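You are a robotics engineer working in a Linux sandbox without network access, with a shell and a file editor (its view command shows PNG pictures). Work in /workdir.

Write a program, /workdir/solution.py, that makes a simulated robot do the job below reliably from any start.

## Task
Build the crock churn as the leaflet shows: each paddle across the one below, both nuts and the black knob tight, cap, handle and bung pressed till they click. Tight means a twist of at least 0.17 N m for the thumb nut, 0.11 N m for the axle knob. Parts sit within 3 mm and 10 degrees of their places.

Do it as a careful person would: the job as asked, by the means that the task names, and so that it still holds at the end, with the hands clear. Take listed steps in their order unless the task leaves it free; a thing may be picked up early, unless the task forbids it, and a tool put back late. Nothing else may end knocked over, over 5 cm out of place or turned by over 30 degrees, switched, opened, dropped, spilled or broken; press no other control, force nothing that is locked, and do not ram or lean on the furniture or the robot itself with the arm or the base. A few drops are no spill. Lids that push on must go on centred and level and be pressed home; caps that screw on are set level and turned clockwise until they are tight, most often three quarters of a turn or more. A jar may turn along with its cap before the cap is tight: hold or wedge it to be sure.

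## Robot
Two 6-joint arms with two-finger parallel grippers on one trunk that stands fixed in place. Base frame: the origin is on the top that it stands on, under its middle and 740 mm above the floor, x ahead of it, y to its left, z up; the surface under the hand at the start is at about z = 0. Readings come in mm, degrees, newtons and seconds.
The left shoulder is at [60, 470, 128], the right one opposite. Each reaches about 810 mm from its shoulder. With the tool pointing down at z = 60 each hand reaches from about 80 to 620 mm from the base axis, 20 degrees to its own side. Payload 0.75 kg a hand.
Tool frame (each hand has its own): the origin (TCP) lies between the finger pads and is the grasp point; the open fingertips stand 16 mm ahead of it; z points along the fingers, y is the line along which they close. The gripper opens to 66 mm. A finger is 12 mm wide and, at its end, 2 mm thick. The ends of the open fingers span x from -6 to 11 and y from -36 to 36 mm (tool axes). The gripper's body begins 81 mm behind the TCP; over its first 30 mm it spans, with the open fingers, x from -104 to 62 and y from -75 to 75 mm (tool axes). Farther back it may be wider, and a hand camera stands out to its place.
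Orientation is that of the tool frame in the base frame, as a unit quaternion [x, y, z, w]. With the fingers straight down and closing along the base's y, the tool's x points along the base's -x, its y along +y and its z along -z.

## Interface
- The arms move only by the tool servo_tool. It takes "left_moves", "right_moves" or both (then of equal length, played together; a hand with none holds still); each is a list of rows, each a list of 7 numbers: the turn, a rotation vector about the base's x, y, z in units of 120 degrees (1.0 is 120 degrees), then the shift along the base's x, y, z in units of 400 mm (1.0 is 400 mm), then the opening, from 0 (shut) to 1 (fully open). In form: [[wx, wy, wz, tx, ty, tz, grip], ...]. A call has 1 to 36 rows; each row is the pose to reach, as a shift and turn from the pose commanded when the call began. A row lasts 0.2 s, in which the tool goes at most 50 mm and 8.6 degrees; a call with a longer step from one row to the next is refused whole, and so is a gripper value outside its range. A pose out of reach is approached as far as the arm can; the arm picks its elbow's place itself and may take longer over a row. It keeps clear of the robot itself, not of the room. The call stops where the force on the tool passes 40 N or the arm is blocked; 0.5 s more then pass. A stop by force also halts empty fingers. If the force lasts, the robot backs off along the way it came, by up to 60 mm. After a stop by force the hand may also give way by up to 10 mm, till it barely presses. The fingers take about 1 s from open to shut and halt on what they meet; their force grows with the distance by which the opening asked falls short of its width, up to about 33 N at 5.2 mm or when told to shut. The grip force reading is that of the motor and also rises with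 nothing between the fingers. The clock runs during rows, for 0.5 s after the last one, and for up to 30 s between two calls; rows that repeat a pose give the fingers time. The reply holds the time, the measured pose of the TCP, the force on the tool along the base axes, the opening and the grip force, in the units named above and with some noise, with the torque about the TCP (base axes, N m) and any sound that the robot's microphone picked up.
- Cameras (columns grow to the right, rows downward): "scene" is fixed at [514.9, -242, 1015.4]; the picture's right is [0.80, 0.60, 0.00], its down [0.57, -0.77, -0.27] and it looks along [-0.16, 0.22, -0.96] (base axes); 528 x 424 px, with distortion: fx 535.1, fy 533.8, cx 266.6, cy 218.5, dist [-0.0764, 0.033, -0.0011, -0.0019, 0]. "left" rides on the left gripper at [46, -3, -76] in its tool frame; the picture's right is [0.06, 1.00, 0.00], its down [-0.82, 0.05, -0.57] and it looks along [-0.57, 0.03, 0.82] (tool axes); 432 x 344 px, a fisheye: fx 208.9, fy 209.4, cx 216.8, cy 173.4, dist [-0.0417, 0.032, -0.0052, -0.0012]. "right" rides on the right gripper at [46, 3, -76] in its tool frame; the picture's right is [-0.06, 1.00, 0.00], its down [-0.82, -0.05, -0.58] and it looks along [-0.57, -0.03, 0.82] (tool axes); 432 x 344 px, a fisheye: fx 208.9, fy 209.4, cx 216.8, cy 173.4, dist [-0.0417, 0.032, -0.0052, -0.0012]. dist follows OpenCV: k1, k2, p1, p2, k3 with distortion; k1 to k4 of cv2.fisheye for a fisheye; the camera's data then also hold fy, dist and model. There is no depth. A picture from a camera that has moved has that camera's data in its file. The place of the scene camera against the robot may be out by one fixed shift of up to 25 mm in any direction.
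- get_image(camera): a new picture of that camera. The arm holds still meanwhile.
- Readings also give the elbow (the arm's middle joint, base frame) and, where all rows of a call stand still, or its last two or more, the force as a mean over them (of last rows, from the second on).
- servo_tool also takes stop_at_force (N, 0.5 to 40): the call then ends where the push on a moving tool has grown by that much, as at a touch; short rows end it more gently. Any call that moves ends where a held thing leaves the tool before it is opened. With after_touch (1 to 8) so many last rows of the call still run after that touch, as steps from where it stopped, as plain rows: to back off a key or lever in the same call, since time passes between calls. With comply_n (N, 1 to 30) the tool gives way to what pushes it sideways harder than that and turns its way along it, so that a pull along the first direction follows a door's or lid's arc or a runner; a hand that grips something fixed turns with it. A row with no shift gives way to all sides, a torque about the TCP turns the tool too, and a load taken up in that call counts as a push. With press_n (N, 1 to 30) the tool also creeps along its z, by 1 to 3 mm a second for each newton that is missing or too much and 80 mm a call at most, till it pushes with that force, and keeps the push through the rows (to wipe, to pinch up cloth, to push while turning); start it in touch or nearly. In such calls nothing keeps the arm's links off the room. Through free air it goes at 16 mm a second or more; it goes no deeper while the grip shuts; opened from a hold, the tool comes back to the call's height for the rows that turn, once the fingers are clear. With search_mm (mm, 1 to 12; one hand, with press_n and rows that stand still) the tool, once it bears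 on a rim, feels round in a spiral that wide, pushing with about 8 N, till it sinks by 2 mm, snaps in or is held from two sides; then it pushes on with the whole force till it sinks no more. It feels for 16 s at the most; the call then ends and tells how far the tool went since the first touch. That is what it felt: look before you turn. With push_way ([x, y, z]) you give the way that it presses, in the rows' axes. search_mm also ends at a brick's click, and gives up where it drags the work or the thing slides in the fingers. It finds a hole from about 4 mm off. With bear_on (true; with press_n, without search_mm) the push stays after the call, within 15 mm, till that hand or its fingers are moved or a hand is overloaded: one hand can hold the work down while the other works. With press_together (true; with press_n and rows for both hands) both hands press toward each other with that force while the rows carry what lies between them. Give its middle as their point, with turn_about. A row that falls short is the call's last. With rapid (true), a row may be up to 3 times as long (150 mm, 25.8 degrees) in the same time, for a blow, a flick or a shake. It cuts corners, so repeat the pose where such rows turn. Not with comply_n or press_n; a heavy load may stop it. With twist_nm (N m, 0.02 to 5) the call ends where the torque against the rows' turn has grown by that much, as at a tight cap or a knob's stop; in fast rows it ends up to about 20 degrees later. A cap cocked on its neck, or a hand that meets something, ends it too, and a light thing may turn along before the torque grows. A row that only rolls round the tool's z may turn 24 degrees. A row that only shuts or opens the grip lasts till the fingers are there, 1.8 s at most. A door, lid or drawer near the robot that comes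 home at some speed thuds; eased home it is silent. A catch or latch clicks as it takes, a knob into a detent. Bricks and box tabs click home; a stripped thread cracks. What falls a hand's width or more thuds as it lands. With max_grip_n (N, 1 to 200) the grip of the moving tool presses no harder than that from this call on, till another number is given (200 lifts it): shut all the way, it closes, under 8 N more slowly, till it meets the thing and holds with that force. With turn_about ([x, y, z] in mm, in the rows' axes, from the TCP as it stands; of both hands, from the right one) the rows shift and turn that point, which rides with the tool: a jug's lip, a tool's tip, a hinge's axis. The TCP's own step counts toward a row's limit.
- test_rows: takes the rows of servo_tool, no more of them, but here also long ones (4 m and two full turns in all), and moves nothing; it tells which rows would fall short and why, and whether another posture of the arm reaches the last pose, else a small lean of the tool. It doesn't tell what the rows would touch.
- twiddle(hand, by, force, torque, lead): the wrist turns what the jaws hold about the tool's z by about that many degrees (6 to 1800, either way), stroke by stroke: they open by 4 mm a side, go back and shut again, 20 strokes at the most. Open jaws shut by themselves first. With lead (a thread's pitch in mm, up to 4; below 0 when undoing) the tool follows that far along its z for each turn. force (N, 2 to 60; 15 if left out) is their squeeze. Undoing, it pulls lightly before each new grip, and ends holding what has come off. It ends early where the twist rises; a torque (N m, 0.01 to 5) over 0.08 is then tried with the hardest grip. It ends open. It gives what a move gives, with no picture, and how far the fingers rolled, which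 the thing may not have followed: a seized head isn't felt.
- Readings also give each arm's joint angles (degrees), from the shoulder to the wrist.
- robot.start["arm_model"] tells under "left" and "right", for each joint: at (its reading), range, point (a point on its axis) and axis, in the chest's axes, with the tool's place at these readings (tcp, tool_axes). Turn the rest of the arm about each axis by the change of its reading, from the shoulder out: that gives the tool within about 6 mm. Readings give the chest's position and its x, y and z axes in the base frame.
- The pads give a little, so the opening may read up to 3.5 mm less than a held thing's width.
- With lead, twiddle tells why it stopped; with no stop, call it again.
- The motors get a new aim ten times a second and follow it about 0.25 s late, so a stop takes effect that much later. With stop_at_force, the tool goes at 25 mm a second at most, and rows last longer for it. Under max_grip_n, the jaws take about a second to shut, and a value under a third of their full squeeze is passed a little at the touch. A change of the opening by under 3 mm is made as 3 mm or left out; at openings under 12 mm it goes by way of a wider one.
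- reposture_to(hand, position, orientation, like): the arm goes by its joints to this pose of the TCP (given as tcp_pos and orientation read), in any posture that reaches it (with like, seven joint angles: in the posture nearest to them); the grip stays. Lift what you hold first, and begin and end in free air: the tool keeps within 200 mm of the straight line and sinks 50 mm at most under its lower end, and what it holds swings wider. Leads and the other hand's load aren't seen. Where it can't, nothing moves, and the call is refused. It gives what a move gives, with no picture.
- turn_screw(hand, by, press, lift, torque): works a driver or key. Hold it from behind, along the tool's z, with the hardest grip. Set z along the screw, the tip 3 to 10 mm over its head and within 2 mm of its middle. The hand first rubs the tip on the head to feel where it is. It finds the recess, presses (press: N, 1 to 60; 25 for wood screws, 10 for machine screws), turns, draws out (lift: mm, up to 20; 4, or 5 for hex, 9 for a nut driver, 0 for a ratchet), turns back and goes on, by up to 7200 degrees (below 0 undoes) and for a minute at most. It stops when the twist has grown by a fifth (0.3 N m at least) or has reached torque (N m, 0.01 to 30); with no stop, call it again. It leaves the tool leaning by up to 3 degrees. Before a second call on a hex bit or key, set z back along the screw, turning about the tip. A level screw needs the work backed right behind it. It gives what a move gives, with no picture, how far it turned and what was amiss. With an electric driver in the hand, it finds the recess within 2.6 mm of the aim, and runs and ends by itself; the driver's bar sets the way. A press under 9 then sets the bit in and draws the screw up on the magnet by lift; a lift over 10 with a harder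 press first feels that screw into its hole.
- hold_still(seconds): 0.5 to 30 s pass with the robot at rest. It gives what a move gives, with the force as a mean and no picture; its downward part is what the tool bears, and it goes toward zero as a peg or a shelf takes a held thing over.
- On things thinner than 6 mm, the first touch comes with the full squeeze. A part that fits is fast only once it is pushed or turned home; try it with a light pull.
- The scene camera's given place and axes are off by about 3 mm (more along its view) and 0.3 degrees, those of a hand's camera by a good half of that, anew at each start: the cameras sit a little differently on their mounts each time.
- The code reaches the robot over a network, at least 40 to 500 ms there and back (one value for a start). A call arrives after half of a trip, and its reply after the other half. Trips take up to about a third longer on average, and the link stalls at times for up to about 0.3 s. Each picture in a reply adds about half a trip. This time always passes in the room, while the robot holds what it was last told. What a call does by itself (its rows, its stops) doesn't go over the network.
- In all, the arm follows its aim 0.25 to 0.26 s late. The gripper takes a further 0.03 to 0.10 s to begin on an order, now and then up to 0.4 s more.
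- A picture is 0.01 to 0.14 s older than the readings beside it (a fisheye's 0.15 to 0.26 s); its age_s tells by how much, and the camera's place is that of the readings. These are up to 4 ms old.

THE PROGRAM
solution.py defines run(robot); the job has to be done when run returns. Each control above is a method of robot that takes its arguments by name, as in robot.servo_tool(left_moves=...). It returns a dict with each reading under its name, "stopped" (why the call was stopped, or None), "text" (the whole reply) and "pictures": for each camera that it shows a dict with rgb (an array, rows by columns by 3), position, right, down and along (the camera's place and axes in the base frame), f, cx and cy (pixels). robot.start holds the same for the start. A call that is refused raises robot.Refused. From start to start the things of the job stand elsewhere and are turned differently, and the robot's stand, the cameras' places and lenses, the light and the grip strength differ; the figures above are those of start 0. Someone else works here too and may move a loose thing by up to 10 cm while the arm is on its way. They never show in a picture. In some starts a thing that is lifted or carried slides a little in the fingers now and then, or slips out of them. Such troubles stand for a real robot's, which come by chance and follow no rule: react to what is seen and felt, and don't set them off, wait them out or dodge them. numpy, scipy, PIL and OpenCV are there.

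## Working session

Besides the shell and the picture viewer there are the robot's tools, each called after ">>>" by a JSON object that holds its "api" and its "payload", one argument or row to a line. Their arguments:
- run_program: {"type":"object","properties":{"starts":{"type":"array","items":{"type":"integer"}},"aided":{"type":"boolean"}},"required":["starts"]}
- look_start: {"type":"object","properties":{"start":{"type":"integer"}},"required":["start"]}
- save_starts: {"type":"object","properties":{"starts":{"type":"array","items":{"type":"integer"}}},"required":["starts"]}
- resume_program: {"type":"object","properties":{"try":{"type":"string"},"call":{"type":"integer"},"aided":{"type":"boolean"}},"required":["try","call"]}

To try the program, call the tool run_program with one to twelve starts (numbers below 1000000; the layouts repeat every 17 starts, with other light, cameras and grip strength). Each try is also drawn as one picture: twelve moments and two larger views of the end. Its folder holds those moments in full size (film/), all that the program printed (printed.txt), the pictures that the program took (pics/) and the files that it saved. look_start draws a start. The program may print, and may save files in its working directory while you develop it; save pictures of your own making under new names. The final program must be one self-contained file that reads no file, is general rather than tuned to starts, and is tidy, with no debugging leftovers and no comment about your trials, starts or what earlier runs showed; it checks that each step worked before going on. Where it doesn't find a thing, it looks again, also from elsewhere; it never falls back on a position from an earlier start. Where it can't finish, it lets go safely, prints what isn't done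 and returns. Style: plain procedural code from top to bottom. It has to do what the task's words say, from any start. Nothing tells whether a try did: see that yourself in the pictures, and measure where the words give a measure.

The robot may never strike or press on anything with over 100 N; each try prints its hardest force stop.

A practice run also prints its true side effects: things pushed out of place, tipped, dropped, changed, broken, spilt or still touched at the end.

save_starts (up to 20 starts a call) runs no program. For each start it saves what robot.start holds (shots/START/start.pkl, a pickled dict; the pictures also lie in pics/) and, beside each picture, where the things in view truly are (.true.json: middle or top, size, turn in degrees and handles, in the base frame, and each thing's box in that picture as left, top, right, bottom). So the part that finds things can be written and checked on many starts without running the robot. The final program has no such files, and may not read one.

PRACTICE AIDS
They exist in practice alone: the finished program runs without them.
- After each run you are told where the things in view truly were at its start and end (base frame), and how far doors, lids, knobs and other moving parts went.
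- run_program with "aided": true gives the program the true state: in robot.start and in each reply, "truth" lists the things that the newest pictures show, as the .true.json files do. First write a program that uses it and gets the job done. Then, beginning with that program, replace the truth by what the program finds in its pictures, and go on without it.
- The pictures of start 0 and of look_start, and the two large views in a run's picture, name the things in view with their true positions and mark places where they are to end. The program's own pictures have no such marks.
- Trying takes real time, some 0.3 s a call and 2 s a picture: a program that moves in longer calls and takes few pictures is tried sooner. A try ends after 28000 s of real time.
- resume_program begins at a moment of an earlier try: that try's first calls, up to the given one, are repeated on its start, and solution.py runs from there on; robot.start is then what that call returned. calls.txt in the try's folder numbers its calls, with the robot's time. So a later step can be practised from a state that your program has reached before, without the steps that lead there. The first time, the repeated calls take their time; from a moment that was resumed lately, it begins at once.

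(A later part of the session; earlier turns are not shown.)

```bash
cd /workdir && cat src/40_world.py src/65_survey.py
```

```text
# ---------------------------------------------------------------- where arms, cameras and things truly are
# One Kalman filter holds, for each arm, 6 joint offsets and 3 sags; then 6 errors of the scene camera; then the
# churn's x, y and yaw, and the height of the board.

SLOT = dict(left=0, right=9, scene=18, churn=24)
LOOSE = np.array([4, 4, .3, .003, .003, .12])          # how far a lying thing may be from where it was last seen
FIXED = np.array([.1, .1, .15, .002, .002, .002])
ARM_DOUBT = np.radians([.6, .9, .7, 2.5, 2, 3, .9, .7, .7])
GOOD = .42                                             # share of its edges that a thing must show


def start_filter(start):
    S['x'] = np.r_[np.zeros(27), 10.]
    S['cov'] = np.diag(np.r_[ARM_DOUBT / 9, ARM_DOUBT / 9, 14, 14, 14, .006, .006, .006, 50, 50, .3, 1.5] ** 2)
    for hand in HANDS:
        pic = start['pictures'][hand]
        given = inv(pose(*read_pose(start, hand))) @ camera_pose(pic)
        T, _, score = fit(as_view(pic), FINGERS, inv(given), np.array([1.5, 1.5, 2, .002, .002, .002]), reaches=(8, 6, 4, 3, 2, 1.5))
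        S[hand].update(mount=inv(T) if score > .6 else given, last_look=S[hand]['q'])


def flex(hand, q, x=None):
    """True joint angles less the read ones."""
    x = (S['x'] if x is None else x)[SLOT[hand]:]
    a, b, c = np.cos([q[1], q[2] - q[1], q[2] - q[1] + q[4]])
    return x[:6] + np.array([0, -x[6] * (.6 * a + .35 * b + .08 * c), x[7] * (.8 * b + .2 * c), 0, x[8] * c, 0])


def tool(hand, q=None, x=None):
    q = S[hand]['q'] if q is None else q
    return pose(*chain(hand, q + flex(hand, q, x))[2:])


def reading_for(hand, T):
    """The joint readings at which the tool truly is at T."""
    q = joints(hand, T[:3, 3], T[:3, :3])
    return q - flex(hand, q - flex(hand, q))


def camera(view, x=None):
    x, name = S['x'] if x is None else x, view['name']
    if name == 'scene':
        return nudged(camera_pose(view), x[SLOT['scene']:SLOT['churn']])
    return tool(name, view['q'], x) @ S[name]['mount']


def base(x=None):
    x, y, yaw, z = (S['x'] if x is None else x)[SLOT['churn']:]
    return flat(x, y, z, yaw)


def board(x=None):
    return flat(z=base(x)[2, 3])


def loosen(mm):
    """The crock stands loose: allow for its having been pushed so far."""
    i = SLOT['churn'] + np.arange(3)
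    S['cov'][i, i] += np.square([mm, mm, mm / 70])


def look(name, reply=None):
    reply = reply or S['robot'].get_image(camera=name)
    view = dict(as_view(reply['pictures'][name]), name=name)
    if name != 'scene':
        arm, i = S[name], SLOT[name] + np.arange(6)
        hide_fingers(view, arm['mount'], arm['gap'] + 1.5 * bool(arm['held']))
        S['cov'][i, i] += (.002 * min(np.abs(arm['q'] - arm['last_look'])[:5].max(), .5) * np.array([.5, .5, .7, 1, 1, 1])) ** 2
        view['q'] = arm['last_look'] = arm['q']
    return view


def part(name, k=0):
    return [t for t in S['things'] if t['name'] == name][k]


def lying(name):
    return [t for t in S['things'] if t['name'] == name and t['state'] == 'lying']


def where(thing, x=None):
    """A thing's pose: in a hand, on the churn, or lying on the board."""
    if thing['state'] == 'held':
        return tool(thing['hand'], x=x) @ thing['pose']
    return (base(x) if thing['state'] == 'built' else board(x)) @ thing['pose']


def hiders(view, but):
    C = inv(camera(view))
    return [(t['shape'], C @ where(t)) for t in S['things'] if t['shape'] is not but['shape'] and t['state'] in ('held', 'built')]


def measure(view, thing, spread, guess=None, learn=True, shape=None, **how):
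    """Fit a thing where it is expected, within spread, and let the filter learn from it. Gives its pose and a score."""
    x, P = S['x'], S['cov']
    T0 = inv(camera(view)) @ where(thing)
    J = np.column_stack([apart(T0, inv(camera(view, x + e)) @ where(thing, x + e)) / 1e-5 for e in np.eye(len(x)) * 1e-5])
    cov = J @ P @ J.T + np.diag(np.square(spread))
    T, told, score = fit(view, shape or thing['shape'], T0 if guess is None else inv(camera(view)) @ guess, cov,
                         hiders(view, thing), prior=T0, **how)
    if learn and score > GOOD:
        gain = P @ J.T @ inv(cov)
        S['x'] = x + gain @ apart(T0, T)
        P = P - gain @ (cov - inv(told + inv(cov))) @ gain.T
        S['cov'] = (P + P.T) / 2
    return camera(view) @ T, score


def yaws_near(shape, yaw, span):
    """The turns worth trying for a shape, within span degrees of yaw."""
    span = min(span, shape['period'] / 2)
    return yaw + np.radians(np.linspace(-span, span, 2 * int(span / min(170 / shape['size'], 12)) + 1))


def in_sight(view, thing, W):
    """The share of a thing's edges that the view would show if it stood at W."""
    T, shape = inv(camera(view)) @ W, thing['shape']
    return len(seen_edges(view, shape, T, hiders(view, thing))[0]) / len(outline(shape, inv(T)[:3, 3])) * (T[2, 3] > 0)


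def see_landmark(view, radius=0):
    """Measure the crock, or the plate once it covers it; where it is not as expected, search ever wider."""
    mark, best = S['landmark'], (0, None, S['cov'].copy())
    for radius, span, slack, shown, enough in ((radius, 8, 0, .1, .68), (14, 10, 8, .15, .5), (110, 45, 50, .4, 0)):
        W = where(mark)
        loosen(slack)
        found = search(view, camera(view), mark['shape'], W, radius, yaws_near(mark['shape'], yaw_of(W), span), 2) if radius else []
        for guess in [None] + [T for _, T in found]:
            T, score = measure(view, mark, FIXED, guess, learn=False)
            if score > (max(best[0] + .08, .52) if slack else best[0]) and in_sight(view, mark, T) > shown:
                best = score, guess, S['cov'].copy()
        if best[0] > enough:
            break
    S['cov'] = best[2]
    return measure(view, mark, FIXED, best[1])[1] if best[0] else 0


def spun(shape):
    """The turns that a thing may have made unnoticed."""
    return [flat(yaw=a) for a in np.radians(shape.get('spins', [0]))]


def keyed(view, W):
    """The pinion at W, turned by as many teeth as make its square bore fit the picture best."""
    def score(U):
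        return fit(view, SQUARE_BORE, inv(camera(view)) @ U, np.array([.25, .25, .2, .002, .002, .03]), reaches=(1.2, 1))[2]
    return max((W @ flat(yaw=a) for a in np.radians([0, 36, -36, 72, -72])), key=score)


def see_lying(view, thing, radius, span):
    """Find a lying thing again within radius and span (degrees) of where it was; true if it was found."""
    W, shape, was = where(thing), thing['shape'], thing['pose']
    tries = []
    flips = (0, np.pi) if 'spots' in shape and span > 90 else (0,)
    for (_, T), flip in product(search(view, camera(view), shape, W, radius, yaws_near(shape, yaw_of(W), span)), flips):
        thing['pose'] = flat(T[0, 3], T[1, 3], was[2, 3], yaw_of(T) + flip)
        tries.append((measure(view, thing, LOOSE, learn=False)[1], thing['pose']))
    score, thing['pose'] = max(tries + [(0, was)], key=first)
    if score < GOOD:
        thing['pose'] = was
        return False
    T, score = measure(view, thing, LOOSE)
    if thing['name'] == 'pinion' and span > 36:
        T = keyed(view, T)
    thing['pose'] = flat(T[0, 3], T[1, 3], was[2, 3], yaw_of(T))
    thing['score'] = score
    return True


def see_held(view, thing, spread):
    """Measure how a thing sits in the fingers, even if it has slid there. spread is given along the tool's axes."""
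    eye = inv(tool(thing['hand'], view['q'])) @ camera(view)

    def tried(G, reaches=(6, 4, 3, 2, 1.5, 1.2)):
        A = np.kron(np.eye(2), G[:3, :3].T)
        A[:3, 3:] = np.cross(G[:3, :3].T @ (PINCH - G[:3, 3]), G[:3, :3]).T
        T, _, score = fit(view, thing['shape'], inv(eye) @ G, A @ np.diag(np.square(spread)) @ A.T, reaches=reaches)
        off = apart(thing['pose'], eye @ T)
        return score - .02 * min(norm(off[:3]) + 12 * norm(off[3:]), 4), score, eye @ T
    best = max([tried(thing['pose'], (2, 1.5, 1.2))] + [tried(thing['pose'] @ U) for U in spun(thing['shape'])], key=first)
    if best[1] < GOOD + .04:
        slides = [pose(PINCH + (x, 0, z), about(1, a)) @ pose(-PINCH) for x, z, a in product((-4, 0, 4), (-4, 0, 5), np.linspace(-.54, .54, 7))]
        best = max(best, *(tried(U @ thing['pose']) for U in slides), key=first)
    if best[1] > GOOD:
        thing['pose'] = best[2]
    return best[1]


def see_built(view, thing, spread):
    """Measure how a part stands in the churn."""
    def tried(U):
        return measure(view, dict(thing, pose=thing['pose'] @ U), spread, learn=False)[::-1]
    score, T = max(map(tried, spun(thing['shape'])), key=first)
    if score < GOOD + .1:
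        shifts = [flat(x, y) for x, y in product((-1.7 * spread[0], 0, 1.7 * spread[0]), repeat=2)]
        score, T = max((score, T), *map(tried, shifts), key=first)
    if score > GOOD:
        thing['pose'] = inv(base()) @ T
    return score


# ---------------------------------------------------------------- finding everything

SURE = .5                                              # the score from which a thing counts as found


def new_thing(name, T, state='lying'):
    return dict(name=name, shape=SHAPES[name], pose=T, state=state)


def upright(T, z):
    return flat(T[0, 3], T[1, 3], z, yaw_of(T))


def unfold():
    """From the start, with nothing known yet: raise the hands and swing them out to the sides."""
    for hand in HANDS:
        reposture(hand, S[hand]['q'])
        high = lifted(hand, S[hand]['q'], 340 - tool(hand)[2, 3])
        follow(hand, arc(hand, S[hand]['q'], high, 40) + arc(hand, high, reading_for(hand, parking(hand)), 40))


def likeliest(view, shape, W, half, span, most):
    """The best matches of an upright shape in a rectangle round W, turned by up to span degrees from it."""
    C, yaws = camera(view), yaws_near(shape, yaw_of(W), span)
    radius = min(max(norm((C - W)[:3, 3]) / (20 if shape['face'] > 22 else 9), 30), max(half))
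    found = [match for P in tiles(W, half, radius / 1.2) for match in search(view, C, shape, flat(*P), radius, yaws)]
    best = []
    for _, T in sorted(found, key=first, reverse=True):
        if len(best) < most and all(norm((T - U)[:3, 3]) > 6 for U in best):
            best.append(T)
    return best


def find_crock(view):
    def tried(T):
        S['x'][SLOT['churn']:][:3] = T[0, 3], T[1, 3], yaw_of(T)
        return measure(view, part('crock'), FIXED, learn=False)[1]
    tried(max(likeliest(view, SHAPES['crock'], board() @ flat(380), (260, 330), 90, 6), key=tried, default=base()))
    return measure(view, part('crock'), FIXED)[1] > SURE


def find_fixture(view, thing, guesses, half, span):
    """Find the board or the leaflet near one of the guesses; true if it was found."""
    def tried(T):
        return measure(view, dict(thing, pose=inv(board()) @ T), np.array([20, 20, .3, .002, .002, .05]), learn=False)[::-1]
    found = [tried(T) for W in guesses for T in likeliest(view, thing['shape'], W, half, span, 8)]
    score, T = max(found + [(SURE, None)], key=first)
    if score > SURE:
        thing['pose'] = upright(T, thing['pose'][2, 3])
    return score > SURE


def find_ground(view):
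    """Find the crock, the board under it and the leaflet beside it, which tells the churn's back from its front."""
    if not (find_crock(view) and find_fixture(view, part('board'), [base()], (120, 120), 12)):
        return False
    sides = [base() @ flat(yaw=a) @ flat(0, 240, -10) for a in (0, np.pi)]
    facing = [W for W in sides if (inv(W) @ camera(view))[:3, 3] @ (0, -.87, .5) > 300]
    if not find_fixture(view, part('leaflet'), facing, (130, 70), 14):
        return False
    S['x'][SLOT['churn'] + 2] += np.pi * (abs(wrap(yaw_of(where(part('leaflet'))) - yaw_of(base()))) > np.pi / 2)
    return True


def calibrate(hand):
    """Learn anew how an arm truly stands, from the churn as its camera sees it."""
    mark, i = S['landmark'], SLOT[hand] + np.arange(9)
    S['cov'][i, i] += ARM_DOUBT ** 2
    for least, enough in ((150, .62), (230, .55), (190, .47)):
        view, W = look_over(apply(base(), 84 * UP), [hand], least), where(mark)
        guesses = [T for dz in range(-24, 25, 8)
                   for _, T in search(view, camera(view), mark['shape'], raised(W, dz), 40, yaws_near(mark['shape'], yaw_of(W), 12), 2)]
        score, guess = max([(measure(view, mark, FIXED, T, learn=False)[1], T) for T in guesses] + [(0, W)], key=first)
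        if score > enough:
            return measure(view, mark, FIXED, guess)
    raise Trouble('the churn cannot be made out from the %s hand' % hand)


def get_bearings(start):
    """Find the ground plan in the scene camera, then bring that and both hands to terms on the crock."""
    S['things'] = [new_thing('crock', flat(), 'built'), new_thing('board', flat(), 'fixed'), new_thing('leaflet', flat(z=-10), 'fixed')]
    S['landmark'] = part('crock')
    start_filter(start)
    unfold()
    for reply in (None, start):
        start_filter(start)
        view = look('scene', reply)
        if find_ground(view):
            break
    else:
        raise Trouble('the crock and the leaflet cannot be found')
    for hand in sorted(HANDS, key=lambda hand: -norm(S[hand]['shoulder'] - where(part('leaflet'))[:3, 3])):
        fixtures = [(thing, inv(camera(view)) @ where(thing)) for thing in (part('board'), part('leaflet'))]
        calibrate(hand)
        see_landmark(view)
        for thing, T in fixtures:
            find_fixture(view, thing, [upright(camera(view) @ T, where(thing)[2, 3])], (25, 25), 2)
    S['stood'] = base()


def look_over(P, hands=HANDS, least=150):
    """Look at a place, keeping over anything that may stand on the board."""
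    S['things'].append(new_thing('headroom', part('board')['pose'], 'fixed'))
    try:
        return look_at(P, hands, least)
    finally:
        S['things'].pop()


def off_tint(view, shape, T):
    """By how much the colours of a thing's top, at T in the camera's axes, miss those of its kind."""
    if 'tint' not in shape:
        return 0
    if 'ground' not in view:
        uv = pixels(view, apply(inv(camera(view)), tiles(where(part('board')), BOARD - 10, 6)))
        view['ground'] = np.median(sample(view['image'], uv[sample(view['clear'], uv, cv2.INTER_NEAREST) > 0]), 0)
    P = shape.get('spots', np.vstack([shape['top'] * UP, ring(.55 * shape['size'], shape['top'])[:, :3]]))
    top = np.log((sample(view['image'], pixels(view, apply(T, P))) + 8) / (view['ground'] + 8))
    r, g, b = np.median(top[1:], 0)
    tint = np.array([(r + g + b) / 3, r - g, g - b, top[0].mean() - (r + g + b) / 3])
    return min(2 * np.abs(tint - np.clip(tint, *shape['tint'])).sum(), .4)


def judged(views, name, shape, W):
    """A thing supposed at W, scored and placed by the three views that show that place best."""
    W = W if on_board(W) else upright(W, board()[2, 3] - 10)
    thing = dict(new_thing(name, inv(board()) @ W), shape=shape)

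    def worth(view):
        return (view['f'] / norm((camera(view) - W)[:3, 3])) ** 2 * max(in_sight(view, thing, W) - .6, 1e-6)
    marks = []
    for weight, view in sorted(((worth(view), view) for view in views), key=first, reverse=True)[:3]:
        C = camera(view)
        for _, U in search(view, C, shape, W, 14, yaws_near(shape, yaw_of(W), 180 if shape['size'] < 40 else 6), 1):
            T, _, score = fit(view, shape, inv(C) @ U, LOOSE + (0, 0, 2, .01, .01, 0), hiders(view, thing))
            marks.append((weight, score - off_tint(view, shape, T) - .015 * max(abs((C @ T - W)[2, 3]) - 4, 0), C @ T))
    score = sum(weight * score for weight, score, _ in marks) / (sum(map(first, marks)) + 1e-3) - .12 * (not on_board(W))
    return dict(thing, score=score, pose=upright(marks[0][2] if marks else W, thing['pose'][2, 3]))


def stands_free(thing):
    """Whether a thing could stand there: outside the crock, in nothing but its own stand, and not in the air."""
    stand = next((t for t in S['things'] if t['name'] == STANDS.get(thing['name'])), None)
    W, world = where(thing), obstacles(stand, below=40)
    P = apply(W, np.vstack([body_points(thing), (0, 0, 0)]) * (.8, .8, 0))
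    if thing['pose'][2, 3] > 15:
        return room(P + 4 * UP, world) > -1 and room(P[-1:] - 4 * UP, world) < 0
    return room(P + 4 * UP, world) > -1 and norm((W - base())[:2, 3]) > 60


def proposals(view, name, shape, count):
    """Where a view suggests things of a kind: on the board, and on the plate or, for that itself, on its rack."""
    W = where(part('board'))
    areas = [(W, BOARD + 30)] if view['name'] == 'scene' else [(upright(pose(view['place']), W[2, 3]), (130, 130))]
    if name == 'plate':
        areas += [(raised(W, 12), half) for W, half in areas]
    else:
        areas += [(raised(where(t), 10), (80, 56)) for t in S['things'] if t['name'] == 'plate']
    return [T for W, half in areas for T in likeliest(view, shape, W, half, 180, count + (4 if view['name'] == 'scene' else 1))]


def take_stock(views, todo):
    """Find the parts for the jobs, the large ones first. The scene camera proposes, and where that fails the hands do.
    A part that may have fallen is looked for on its side and on its head too."""
    def missing(name):
        return [job['name'] for job in todo].count(name) - len(lying(name))

    def candidates(name, sources):
        shapes = [SHAPES[name]] + TUMBLED.get(name, []) * any(job['dropped'] for job in todo if job['name'] == name)
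        places = [W for shape, view in product(shapes, sources) for W in proposals(view, name, shape, missing(name))]
        return [judged(views, name, shape, W) for shape, W in product(shapes, places)]
    S['things'] = [t for t in S['things'] if t['state'] != 'lying']
    for kinds in (['plate'], ['wheel'], ['paddle'], ['shaft'], [name for name in SHAPES if 'tint' in SHAPES[name]]):
        found = []
        for sources, enough in ((views[:1], SURE + .06), (views[1:], SURE - .04)):
            found += [thing for name in kinds if missing(name) for thing in candidates(name, sources)]
            for thing in sorted(found, key=lambda t: -t['score']):
                if thing['score'] > enough and missing(thing['name']) and stands_free(thing):
                    S['things'].append(thing)


def survey(todo):
    """Find the parts for the jobs still to do: from afar with the arms out of the way, then from close above."""
    for hand in HANDS:
        park(hand)
    views = [look('scene')]
    see_landmark(views[0])
    under_plate = [apply(base(), (x, 0, 0)) for x in (-62, 62) if S['landmark']['name'] == 'plate']
    for P in sorted([*tiles(where(part('board')), BOARD, 100), *under_plate], key=lambda P: P[1]):
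        try:
            views.append(look_over(P))
        except Trouble as trouble:
            print('Passing over a part of the board: %s.' % trouble)
    take_stock(views, todo)
    for job in todo:
        job['costs'] = {}
    for name, stand in STANDS.items():
        if lying(name) and all(t['name'] != stand for t in S['things']):
            S['things'].append(new_thing(stand, part(name)['pose'], 'fixed'))
```

```bash
cd /workdir && cat src/60_grasp.py src/30_shapes.py; ls runs | tail -5; ls runs/045*
```

```text
# ---------------------------------------------------------------- choosing a grasp, taking up and setting down

SLIP = np.array([2, .4, 2, .03, .08, .08])             # how far a thing may sit from where the fingers were set on it


def leans_to(most, step=6):
    return np.radians([0] + [s * a for a in range(step, most + 1, step) for s in (1, -1)])


def clear_of(shape):
    """How far above their grasp the fingers are clear of a thing."""
    return shape['top'] + 3 - shape['floor']


def pose_cost(hand, T, points, world, lift):
    """What it costs to have the tool at T and to lift it from there; inf where that cannot be."""
    qs = [reading_for(hand, raised(T, dz)) for dz in (0, lift)]
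    spare = min(arm_room(hand, q) for q in qs)
    clear = room(apply(T, points), world) if spare > 0 else 0
    if clear < 2:
        return np.inf
    return np.degrees(np.arccos(min(-T[2, 2], 1))) + 40 / min(clear, 12) + 300 / min(spare + 2, 26) + 2 * qs[0][5] ** 2 + max(0, 45 - np.degrees(qs[0][2])) ** 2 / 25


def jaws_free(shape, G, gap):
    """How far the fingers stay from the other parts of the thing that they grip."""
    return distance(shape['beside'], apply(inv(G), hand_points(gap)[:60])).min() if 'beside' in shape else 99


def righted(shape, G):
    """A grasp of a tumbled part, as one of the shape that it is to be set down as."""
    return G @ shape.get('righted', np.eye(4))


def grasp_costs(hand, thing, shape, W, gap, lift, leans, falls=(0,), shove=False, below=999):
    """What each grasp of a thing at W costs, by jaws and lean, and how far above W the hand has to stay.
    With shove, the closing fingers may turn the thing."""
    world, points = obstacles(thing, W, below), hand_points(gap)
    costs = np.full((len(shape['jaws']), len(leans)), np.inf)
    stays = np.zeros(costs.shape)
    for i, j in np.ndindex(costs.shape):
        G = grasp(shape, np.radians(shape['jaws'][i]), leans[j])
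        T = W @ inv(G)
        lows = [apply(inv(U), points)[:, 2].min() for U in (G, righted(shape, G))]
        if lows[0] < shape['floor'] + 1 or lows[1] < -1 or not can_reach(hand, raised(T, falls[-1])):
            continue
        shut = jaws_free(shape, G, shape['width'])
        free = jaws_free(shape, G, gap) if shove else shut
        for fall in falls if free > (2 if shove else .3) else ():
            costs[i, j] = pose_cost(hand, raised(T, fall), points, world, lift - fall) + fall / 4 + 12 / (2 + min(free, 6)) + 10 * (shut < 0)
            stays[i, j] = fall
            if np.isfinite(costs[i, j]):
                break
    return costs, stays


def plan_direct(thing, W, job):
    """The best hand and grasp for taking a thing from W straight to its seat."""
    shape, ways, leans = SHAPES[job['name']], [dict(cost=np.inf)], leans_to(job['lean'])
    jaws = np.array(shape['jaws'])
    turns = jaws[None] - jaws[:, None]
    for hand in HANDS:
        if hand not in job['costs']:
            job['costs'][hand] = grasp_costs(hand, thing, shape, seat(job), shape['width'] + 8, job['clear'] + 22, leans, job['falls'])
        put, stays = job['costs'][hand]
        if np.isfinite(put.min()):
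            take = grasp_costs(hand, thing, shape, W, shape['width'] + 18, 45, leans)[0]
            total = take[:, None] + put[None] + np.where(turns % (shape['period'] or 1), np.inf, 0)[..., None]
            i, k, j = np.unravel_index(total.argmin(), total.shape)
            ways.append(dict(cost=total[i, k, j], hand=hand, shape=shape, grasp=grasp(shape, np.radians(jaws[i]), leans[j]),
                             gap=shape['width'] + 18, turn=np.radians(turns[i, k]), fall=stays[k, j]))
    return min(ways, key=lambda way: way['cost'])


def on_board(W, margin=0):
    return all(np.abs((inv(where(part('board'))) @ W)[:2, 3]) < BOARD - margin)


def arm_length(job, P):
    """How far the places P are from the nearest shoulder whose hand can do the job."""
    return np.min([np.linalg.norm(P - S[h]['shoulder'], axis=-1) + 999 * np.isinf(job['costs'][h][0].min()) for h in HANDS], 0)


def free_spots(thing, job, hand):
    """Places on the board, or on the plate while that lies there, from which a thing is easily brought to its seat."""
    grid = tiles(where(part('board')), BOARD - max(thing['shape']['size'], 35), 5)
    free = np.min([distance(solids, apply(U, grid)) for solids, U in obstacles(thing)], 0) - thing['shape']['size']
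    far, spots = np.linalg.norm(grid - S[hand]['shoulder'], axis=1), []
    for k in np.argsort(np.maximum(arm_length(job, grid), 500) + np.maximum(far, 540) - np.minimum(free, 40)):
        if free[k] > 15 and len(spots) < 6 and all(norm(grid[k] - p) > 25 for p in spots):
            spots.append(grid[k])
    plate = part('plate')
    return spots + [apply(where(plate), (x, 0, 10)) for x in (-48, 48) if plate['state'] == 'lying' and plate is not thing]


def plan_spot(thing, job, hand, G):
    """Where to set down a thing that is held as G, so that it can be taken up well; and what that costs.
    For a tipped part, all that counts is setting it down well."""
    shape, points, puts = thing['shape'], hand_points(thing['shape']['width'] + 14), []
    for p in free_spots(thing, job, hand):
        world, here = obstacles(thing, pose(p)), []
        for yaw in np.radians(ANY):
            spot = flat(*p, yaw)
            if room(apply(spot, body_points(thing)), world) > 12:
                here.append((pose_cost(hand, spot @ inv(G), points, world, 45), spot))
        puts += sorted(here, key=first)[:3 if shape['period'] else 1]
    if 'rest' not in shape:
        puts = [(cost / 3 + min(plan_direct(thing, spot, job)['cost'], arm_length(job, spot[:3, 3])), spot)
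                for cost, spot in puts if np.isfinite(cost)]
    return min(puts + [(np.inf, None)], key=first)


def turned_free(shape, G):
    """A grasp after the closing fingers have turned the thing till they are clear of its other parts."""
    turns = sorted(np.radians(range(-60, 61, 3)), key=abs)
    return next((G @ flat(yaw=a) for a in turns if jaws_free(shape, G @ flat(yaw=a), shape['width']) > 0), G)


def holds(thing):
    """How a thing may be held, with the opening for it, in groups; the later ones are for tight corners."""
    shape = thing['shape']
    groups = [[(shape, 66 if 'beside' in shape else shape['width'] + 22)], [(shape, shape['width'] + 10)]]
    return groups + [[(dict(shape, **end), end['width'] + 9) for end in shape.get('ends', [])]]


def plan_relay(thing, job):
    """The easiest grasp of a thing by any hand, however it leans, for moving it to a better spot. As a last resort,
    the hand reaches in under the plate, with just the room that it needs to hover there."""
    ways, leans = [dict(cost=np.inf)], leans_to(54, 3)
    for below, group in product((999, clear_of(thing['shape']) + 17), holds(thing)):
        for (shape, gap), hand in product(group, HANDS):
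            take = grasp_costs(hand, thing, shape, where(thing), gap, 45, leans, shove=True, below=below)[0]
            i, j = np.unravel_index(take.argmin(), take.shape)
            if np.isfinite(take[i, j]):
                G = grasp(shape, np.radians(shape['jaws'][i]), leans[j])
                cost, spot = plan_spot(thing, job, hand, righted(shape, turned_free(shape, G)))
                ways.append(dict(cost=take[i, j] + cost, hand=hand, shape=shape, grasp=G, gap=gap, spot=spot))
        if any(np.isfinite(way['cost']) for way in ways):
            break
    return min(ways, key=lambda way: way['cost'])


def use(hand):
    """Get the other arm out of the way."""
    park(HANDS[1 - HANDS.index(hand)])


def look_at(P, hands=HANDS, least=150):
    """Take a picture of the place P with a hand's camera, from as near as is safe and past the churn if that can be."""
    ways, world, points = [], obstacles(), hand_points(66)
    churn = [(t['shape']['solids'] + t['shape'].get('unseen', []), inv(where(t))) for t in S['things'] if t['state'] == 'built']
    for hand, swing, lean, rise in product(hands, np.radians(range(-90, 91, 30)), np.radians([0, 15, 30]), (0, 30, 60, 100)):
        R = pointing(heading(hand, P) + swing, lean)
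        sight, mount = R @ (-.34, 0, .94), R @ S[hand]['mount'][:3, 3]
        eye = P + sight * (max(least, P[2] + 50) + rise + mount[2] - P[2]) / sight[2]
        T = pose(eye - mount, R)
        if can_reach(hand, T) and room(apply(T, points), world) > 15:
            far = np.abs(reading_for(hand, T) - S[hand]['q']).max()
            hidden = P[2] < 30 and any(shaded(solids, apply(U, [P]), apply(U, eye))[0] for solids, U in churn)
            ways.append((pose_cost(hand, T, points, world, 0) + rise / 3 + 5 * far + 60 * hidden, hand, T))
    if not ways:
        raise Trouble('no hand can look there')
    _, hand, T = min(ways, key=first)
    use(hand)
    travel(hand, T, grip=1.)
    return dict(look(hand), place=P)


def find_again(thing, hand, radius, span):
    if not see_lying(look(hand), thing, radius, span):
        raise Trouble('the %s is not where it was' % thing['name'])


def mind_held(view, thing, spread):
    if see_held(view, thing, spread) < GOOD:
        raise Trouble('the %s cannot be made out in the fingers' % thing['name'])


def out_from_under(thing, way):
    """Where the plate hangs over a thing or over the hand that takes it: the shift that brings both into the open."""
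    W, world = where(thing), obstacles(thing)
    P = apply(W, np.vstack([body_points(thing), apply(inv(way['grasp']), hand_points(way['gap']))]))
    if room(P, world) >= min(room(P, obstacles(thing, below=30)), 10):
        return np.zeros(3)
    away = (W - base())[:3, 3]
    return max((away * f for f in np.linspace(0, 1, 17)), key=lambda shift: min(room(P + shift + 30 * UP, world), 12))


def close_on(thing, way):
    """From above a thing: go down round it, shut the fingers and lift it a little."""
    hand, shape, G = way['hand'], way['shape'], way['grasp']
    settle(hand, where(thing) @ inv(G), PINCH, clear_of(shape), 15)
    find_again(thing, hand, 6, 6)
    for stand in S['things']:
        if stand['name'] == STANDS.get(thing['name']) and norm((where(stand) - where(thing))[:3, 3]) < 30:
            stand['pose'] = thing['pose']
    T = where(thing) @ inv(G)
    settle(hand, T, PINCH, clear_of(shape))
    lower(hand, T)
    G = inv(tool(hand)) @ where(thing)
    set_jaws(hand, 0)
    if abs(S[hand]['gap'] + 1.5 - shape['width']) > 4:
        raise Trouble('the fingers missed the %s' % thing['name'])
    G[1, 3] -= apply(G, np.r_[shape.get('at', (0, 0)), shape['floor'] + 8])[1]
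    thing.update(state='held', hand=hand, shape=shape.get('then', shape), origin=where(thing), pose=righted(shape, turned_free(shape, G)))
    S[hand]['held'] = thing
    go(hand, lifted_clear(hand, raised(T, 30)), 10)


def take_up(thing, way):
    """Take a thing up; false if it turns out to lie otherwise than the grasp was planned for."""
    hand, shape, planned, aside = way['hand'], way['shape'], where(thing), out_from_under(thing, way)
    T = pose(aside) @ planned @ inv(way['grasp'])
    use(hand)
    travel(hand, raised(T, max(45, clear_of(shape) + 15)), grip=way['gap'] / 66)
    find_again(thing, hand, 25, 180 if shape['size'] < 40 else 20)
    moved = apart(planned, where(thing))
    if norm(moved[:2]) > 15 or abs(moved[5]) > np.radians(10):
        return False
    try:
        close_on(thing, way)
    finally:
        if aside.any():
            go(hand, raised(T, 30), 10)
    mind_held(look(hand), thing, SLIP)
    return True


def let_go(thing, state, W, gap):
    hand = thing['hand']
    set_jaws(hand, gap)
    S[hand]['held'] = None
    thing.update(state=state, shape=SHAPES[thing['name']], pose=inv(base() if state == 'built' else board()) @ W)


def set_down(thing, job, spot):
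    """Lay a held thing where it is best taken up again; failing that, on the given spot."""
    hand = thing['hand']
    if norm((where(thing) - seat(job))[:2, 3]) < 20 and height_of(thing, job) < job['clear'] + 15:
        rise(hand, job['clear'] + 20 - height_of(thing, job), 8)
    cost, best = plan_spot(thing, job, hand, thing['pose'])
    spot = best if np.isfinite(cost) and thing['name'] != 'shaft' else spot
    travel(hand, raised(spot, 25) @ inv(thing['pose']))
    see_held(look(hand), thing, SLIP)
    go(hand, raised(spot, 4) @ inv(thing['pose']), 10)
    go(hand, raised(spot, -3) @ inv(thing['pose']), 3, learn=False)
    W, shape = where(thing), thing['shape']
    let_go(thing, 'lying', flat(W[0, 3], W[1, 3], spot[2, 3], yaw_of(W)), shape['width'] + 14)
    if 'rest' in shape:
        go(hand, tool(hand) @ flat(z=-25), 10, learn=False)
    rise(hand, 40, 12)


# ---------------------------------------------------------------- the things, in mm, each standing on z = 0
# solids and marks give edges, unseen only hides them, bulk is what the hand must keep off; period is the turn after
# which the thing looks the same; width, floor and jaws tell how it is gripped: how wide it is there, how low the
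# fingertips may go, and along which of its directions (degrees) the jaws may close. tint bounds the top's log
# brightness, redness and yellowness against the board's, and the log brightness of its middle against the rest.

ANY = range(0, 360, 15)
BOARD = np.array([368.5, 144])
LUGS = [stroke((s * x0, y0, 84), (s * x1, y1, 84)) for s in (-1, 1)
        for x0, y0, x1, y1 in ((79.7, -9.8, 79.7, 9.8), (60, -9.8, 79.7, -9.8), (60, 9.8, 79.7, 9.8))]
BLADES = [block(16.2, 2.8, 0, 11.6, x) for x in (-27.3, 27.3)]
TEETH = [stroke(about(2, a) @ (10, s * .9, 11.6), about(2, a) @ (15.3, s * .6, 11.6)) for a in np.radians(range(18, 360, 36)) for s in (-1, 1)]
SQUARE_BORE = dict(solids=[], marks=[frame(5.3, 5.3, 11.6)])
SHEET = [(-210, -96.3, 3.7), (210, -96.3, 3.7), (210, 55.7, 264.5), (-210, 55.7, 264.5)]
BORED = (-1, -.2, -.3, -9), (1, .25, .7, -.35)
SHAPES = dict(
    crock=dict(solids=[rod(2.2, 84, 104, x) for x in (-70, 70)],
               marks=[ring(58.3, 84), ring(49.8, 84), ring(10.8, 22.5), ring(4, 22.5)] + LUGS,
               unseen=[rod(57.5, 0, 83.5, bore=50.5)] + [block(10, 9.3, 76, 83.5, x) for x in (-69, 69)],
               face=84, size=80, period=180),
    shaft=dict(solids=[rod(8.8, 15, 18), block(5, 5, 18, 96.5), rod(2.7, 98.5, 108)],
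               bulk=[rod(9, 0, 18), rod(7.1, 18, 98), rod(2.7, 98, 108)],
               face=55, size=9, top=108, period=90, width=10, floor=76, jaws=(0, 90, 180, 270)),
    paddle=dict(solids=[rod(12, 0, 12.4)] + BLADES, marks=[frame(5.2, 5.2, 12.4)],
                face=12, size=44, top=12.4, period=180, width=24, floor=0, jaws=np.arange(0, 360, 7.5), beside=BLADES,
                ends=[dict(at=(x, 0), width=5.6, jaws=(90, 270), beside=[rod(12, 0, 12.4)]) for x in (-32, 32)]),
    plate=dict(solids=[block(83, 59, 0, 9.7), rod(12.9, 9.7, 21.4, 0, -37.1, 9.25), rod(4.5, 9.7, 31, 0, 45.5), rod(2.1, 31, 40.8, 0, 45.5)],
               marks=[ring(7.65, 9.7), ring(3.55, 9.7, -70), ring(3.55, 9.7, 70)],
               face=10, size=100, top=21.4, period=360, width=26, floor=10, at=(0, -37.1), jaws=[a for a in ANY if 45 <= a % 180 <= 135]),
    nut=dict(solids=[rod(12.1, 2.3, 11.8)], marks=[ring(3.3, 11.8)], tint=BORED,
             face=12, size=12, period=0, width=24.5, top=12, floor=0, jaws=ANY),
    pinion=dict(solids=[], marks=[ring(9.6, 11.6)] + SQUARE_BORE['marks'] + TEETH, unseen=[rod(14, 0, 11.5)],
                bulk=[rod(15, 0, 12)], tint=BORED, spins=(0, -15, 15),
                face=12, size=15, top=12, period=180, width=28, floor=0, jaws=range(0, 360, 36), ends=[dict(width=28, jaws=ANY)]),
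    cap=dict(solids=[rod(8.6, 0, 10, rims=1)], marks=[ring(7.7, 13.7)], unseen=[rod(7.5, 10, 13.5)],
             tint=((-1, .22, -.3, -.2), (.3, 2, .15, .3)), face=13, size=9, top=14, period=0, width=17.5, floor=0, jaws=ANY),
    wheel=dict(solids=[rod(10.8, 7.8, 21.8, bore=5.45), rod(2.7, 7.8, 20.4, 0, 23.7)], marks=[ring(29.25, 7.8)],
               unseen=[rod(34, 0, 7.7)], bulk=[rod(35, 0, 8), rod(11, 8, 22), rod(3, 8, 21, 0, 23.7)], spins=(0, -10, 10, -20, 20),
               face=8, size=35, top=22, period=360, width=21.6, floor=8, jaws=np.arange(22.5, 360, 45), beside=[rod(7, 8, 21, 0, 23.7)],
               ends=[dict(width=21.6, jaws=ANY)]),
    knob=dict(solids=[rod(11.9, .5, 11.9)], tint=((-3, -.2, -.3, -.15), (.05, .08, -.02, .2)),
              face=12, size=12, period=0, width=24, top=12, floor=0, jaws=ANY),
    handle=dict(solids=[rod(7.8, 0, 38, rims=1)], marks=[ring(8.3, 48.5)], unseen=[rod(9, 41, 47)], bulk=[rod(9.5, 0, 50)],
                tint=((.05, -.15, -.08, -.15), (.6, .12, .25, .15)), face=25, size=9.5, top=50, period=0, width=18, floor=24, jaws=ANY),
    bung=dict(solids=[rod(7.9, 0, 9.6), rod(11.9, 9.6, 19)], marks=[ring(10, 21)], unseen=[rod(9.8, 19, 20.8)],
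              tint=((0, -.07, .02, -.15), (.5, .15, .3, .15)), face=19, size=12, top=21, period=0, width=24, floor=10, jaws=ANY),
    leaflet=dict(solids=[], marks=[stroke(SHEET[i - 1], SHEET[i])[::3] for i in range(4)],
                 bulk=[dict(block(210, 78, 0, 265, 0, -18.5), slope=1.72)], face=100, size=230, period=360),
    board=dict(solids=[], marks=[frame(*BOARD, 0)[::3]], face=0, size=250, period=180),
    headroom=dict(solids=[block(*BOARD, 0, 110)], size=400),
    socket=dict(solids=[rod(14, 0, 14)], size=14), rack=dict(solids=[block(60, 59, -12, 0)], size=84))
STANDS = dict(shaft='socket', plate='rack')             # what these parts stand on at first
FINGERS = dict(solids=[], marks=[stroke(c[i], c[i + 1]) for c in (finger_lines(66, -1), finger_lines(66, 1)) for i in (0, 2, 3)])


# A tipped part has the edges of its upright shape (of) in another resting pose (rest). Once gripped, a tumbled part
# counts as the less tipped shape then, whose axes are given by righted; its tint is judged at its spots.

def tipped(shape, tilt):
    """A part tipped over about x by tilt degrees, as a shape of its own."""
    c, s = abs(np.cos(np.radians(tilt))), np.sin(np.radians(tilt))
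    r, h = shape['width'] / 2, shape['top'] / 2
    middle = r * s + h * c
    return dict(of=shape, rest=pose(middle * UP, about(0, -np.radians(tilt))) @ pose(-h * UP),
                solids=[], bulk=[block(shape['size'], r * c + h * s, 0, 2 * middle)],
                face=middle, size=max(shape['size'], h), top=2 * middle, period=360,
                width=shape['width'], floor=0, at=(0, (shape['floor'] + 10 - h) * s), jaws=(0, 180))


def tumbled(shape, tilt, back=90, **how):
    """A part as it may lie after a fall, on its side or on its head, and how far it is to be tipped back."""
    now, then = [dict(tipped(shape, a), **how) for a in (tilt, tilt - back)]
    (*low, _), (*high, _) = shape['tint']
    now.update(then=then, righted=now['rest'] @ inv(then['rest']), tint=(low + [-9], high + [9 if tilt == 90 else -.35]))
    if tilt == 90:
        now.setdefault('spots', np.outer(np.linspace(-.3, .3, 7), (0, shape['top'], 0)) + .75 * now['top'] * UP)
    else:
        now.update(period=0, ends=[dict(width=now['width'], jaws=(a, a + 180), righted=flat(yaw=np.radians(a)) @ now['righted'])
                                   for a in (45, 90, 135)])
    return now


KNOB, CAP, NUT = [dict(SHAPES[name], marks=SHAPES[name].get('marks', []) + [ring(3.3, 0)]) for name in ('knob', 'cap', 'nut')]
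HANDLE = dict(SHAPES['handle'], solids=[rod(7.9, 0, 14, rims=1), rod(7.3, 14, 32, rims=0), rod(8.4, 32, 39, rims=0), rod(9.3, 39, 47, rims=0)])
TUMBLED = dict(
    paddle=[tumbled(dict(SHAPES['paddle'], tint=HANDLE['tint']), 90, 52, width=12.4, floor=8, at=(0, 0), jaws=(90, 270),
                    period=180, spots=np.linspace((-38, 0, 15), (38, 0, 15), 7))],
    nut=[tumbled(dict(NUT, solids=NUT['solids'] + [rod(7.5, 0, 2.3, rims=1)]), 90, 52)],
    cap=[tumbled(CAP, 90, 56), tumbled(CAP, 180)],
    knob=[tumbled(KNOB, 90, 52), tumbled(KNOB, 180)],
    handle=[tumbled(HANDLE, 90), tumbled(HANDLE, 180)],
    bung=[tumbled(SHAPES['bung'], 90, 76)])
045_start279
045_start280
045_start281
045_start283
045_start284
runs/045_start271:
calls.txt
film
film.png
pics
printed.txt
solution.py

runs/045_start272:
calls.txt
film
film.png
pics
printed.txt
solution.py

runs/045_start273:
calls.txt
film
film.png
pics
printed.txt
solution.py

runs/045_start274:
calls.txt
film
film.png
pics
printed.txt
solution.py

runs/045_start275:
calls.txt
film
film.png
pics
printed.txt
solution.py

runs/045_start277:
calls.txt
film
film.png
pics
printed.txt
solution.py

runs/045_start278:
calls.txt
film
film.png
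pics
printed.txt
solution.py

runs/045_start279:
calls.txt
film
film.png
pics
printed.txt
solution.py

runs/045_start280:
calls.txt
film
film.png
pics
printed.txt
solution.py

runs/045_start281:
calls.txt
film
film.png
pics
printed.txt
solution.py

runs/045_start283:
calls.txt
film
film.png
pics
printed.txt
solution.py

runs/045_start284:
calls.txt
film
film.png
pics
printed.txt
solution.py
```

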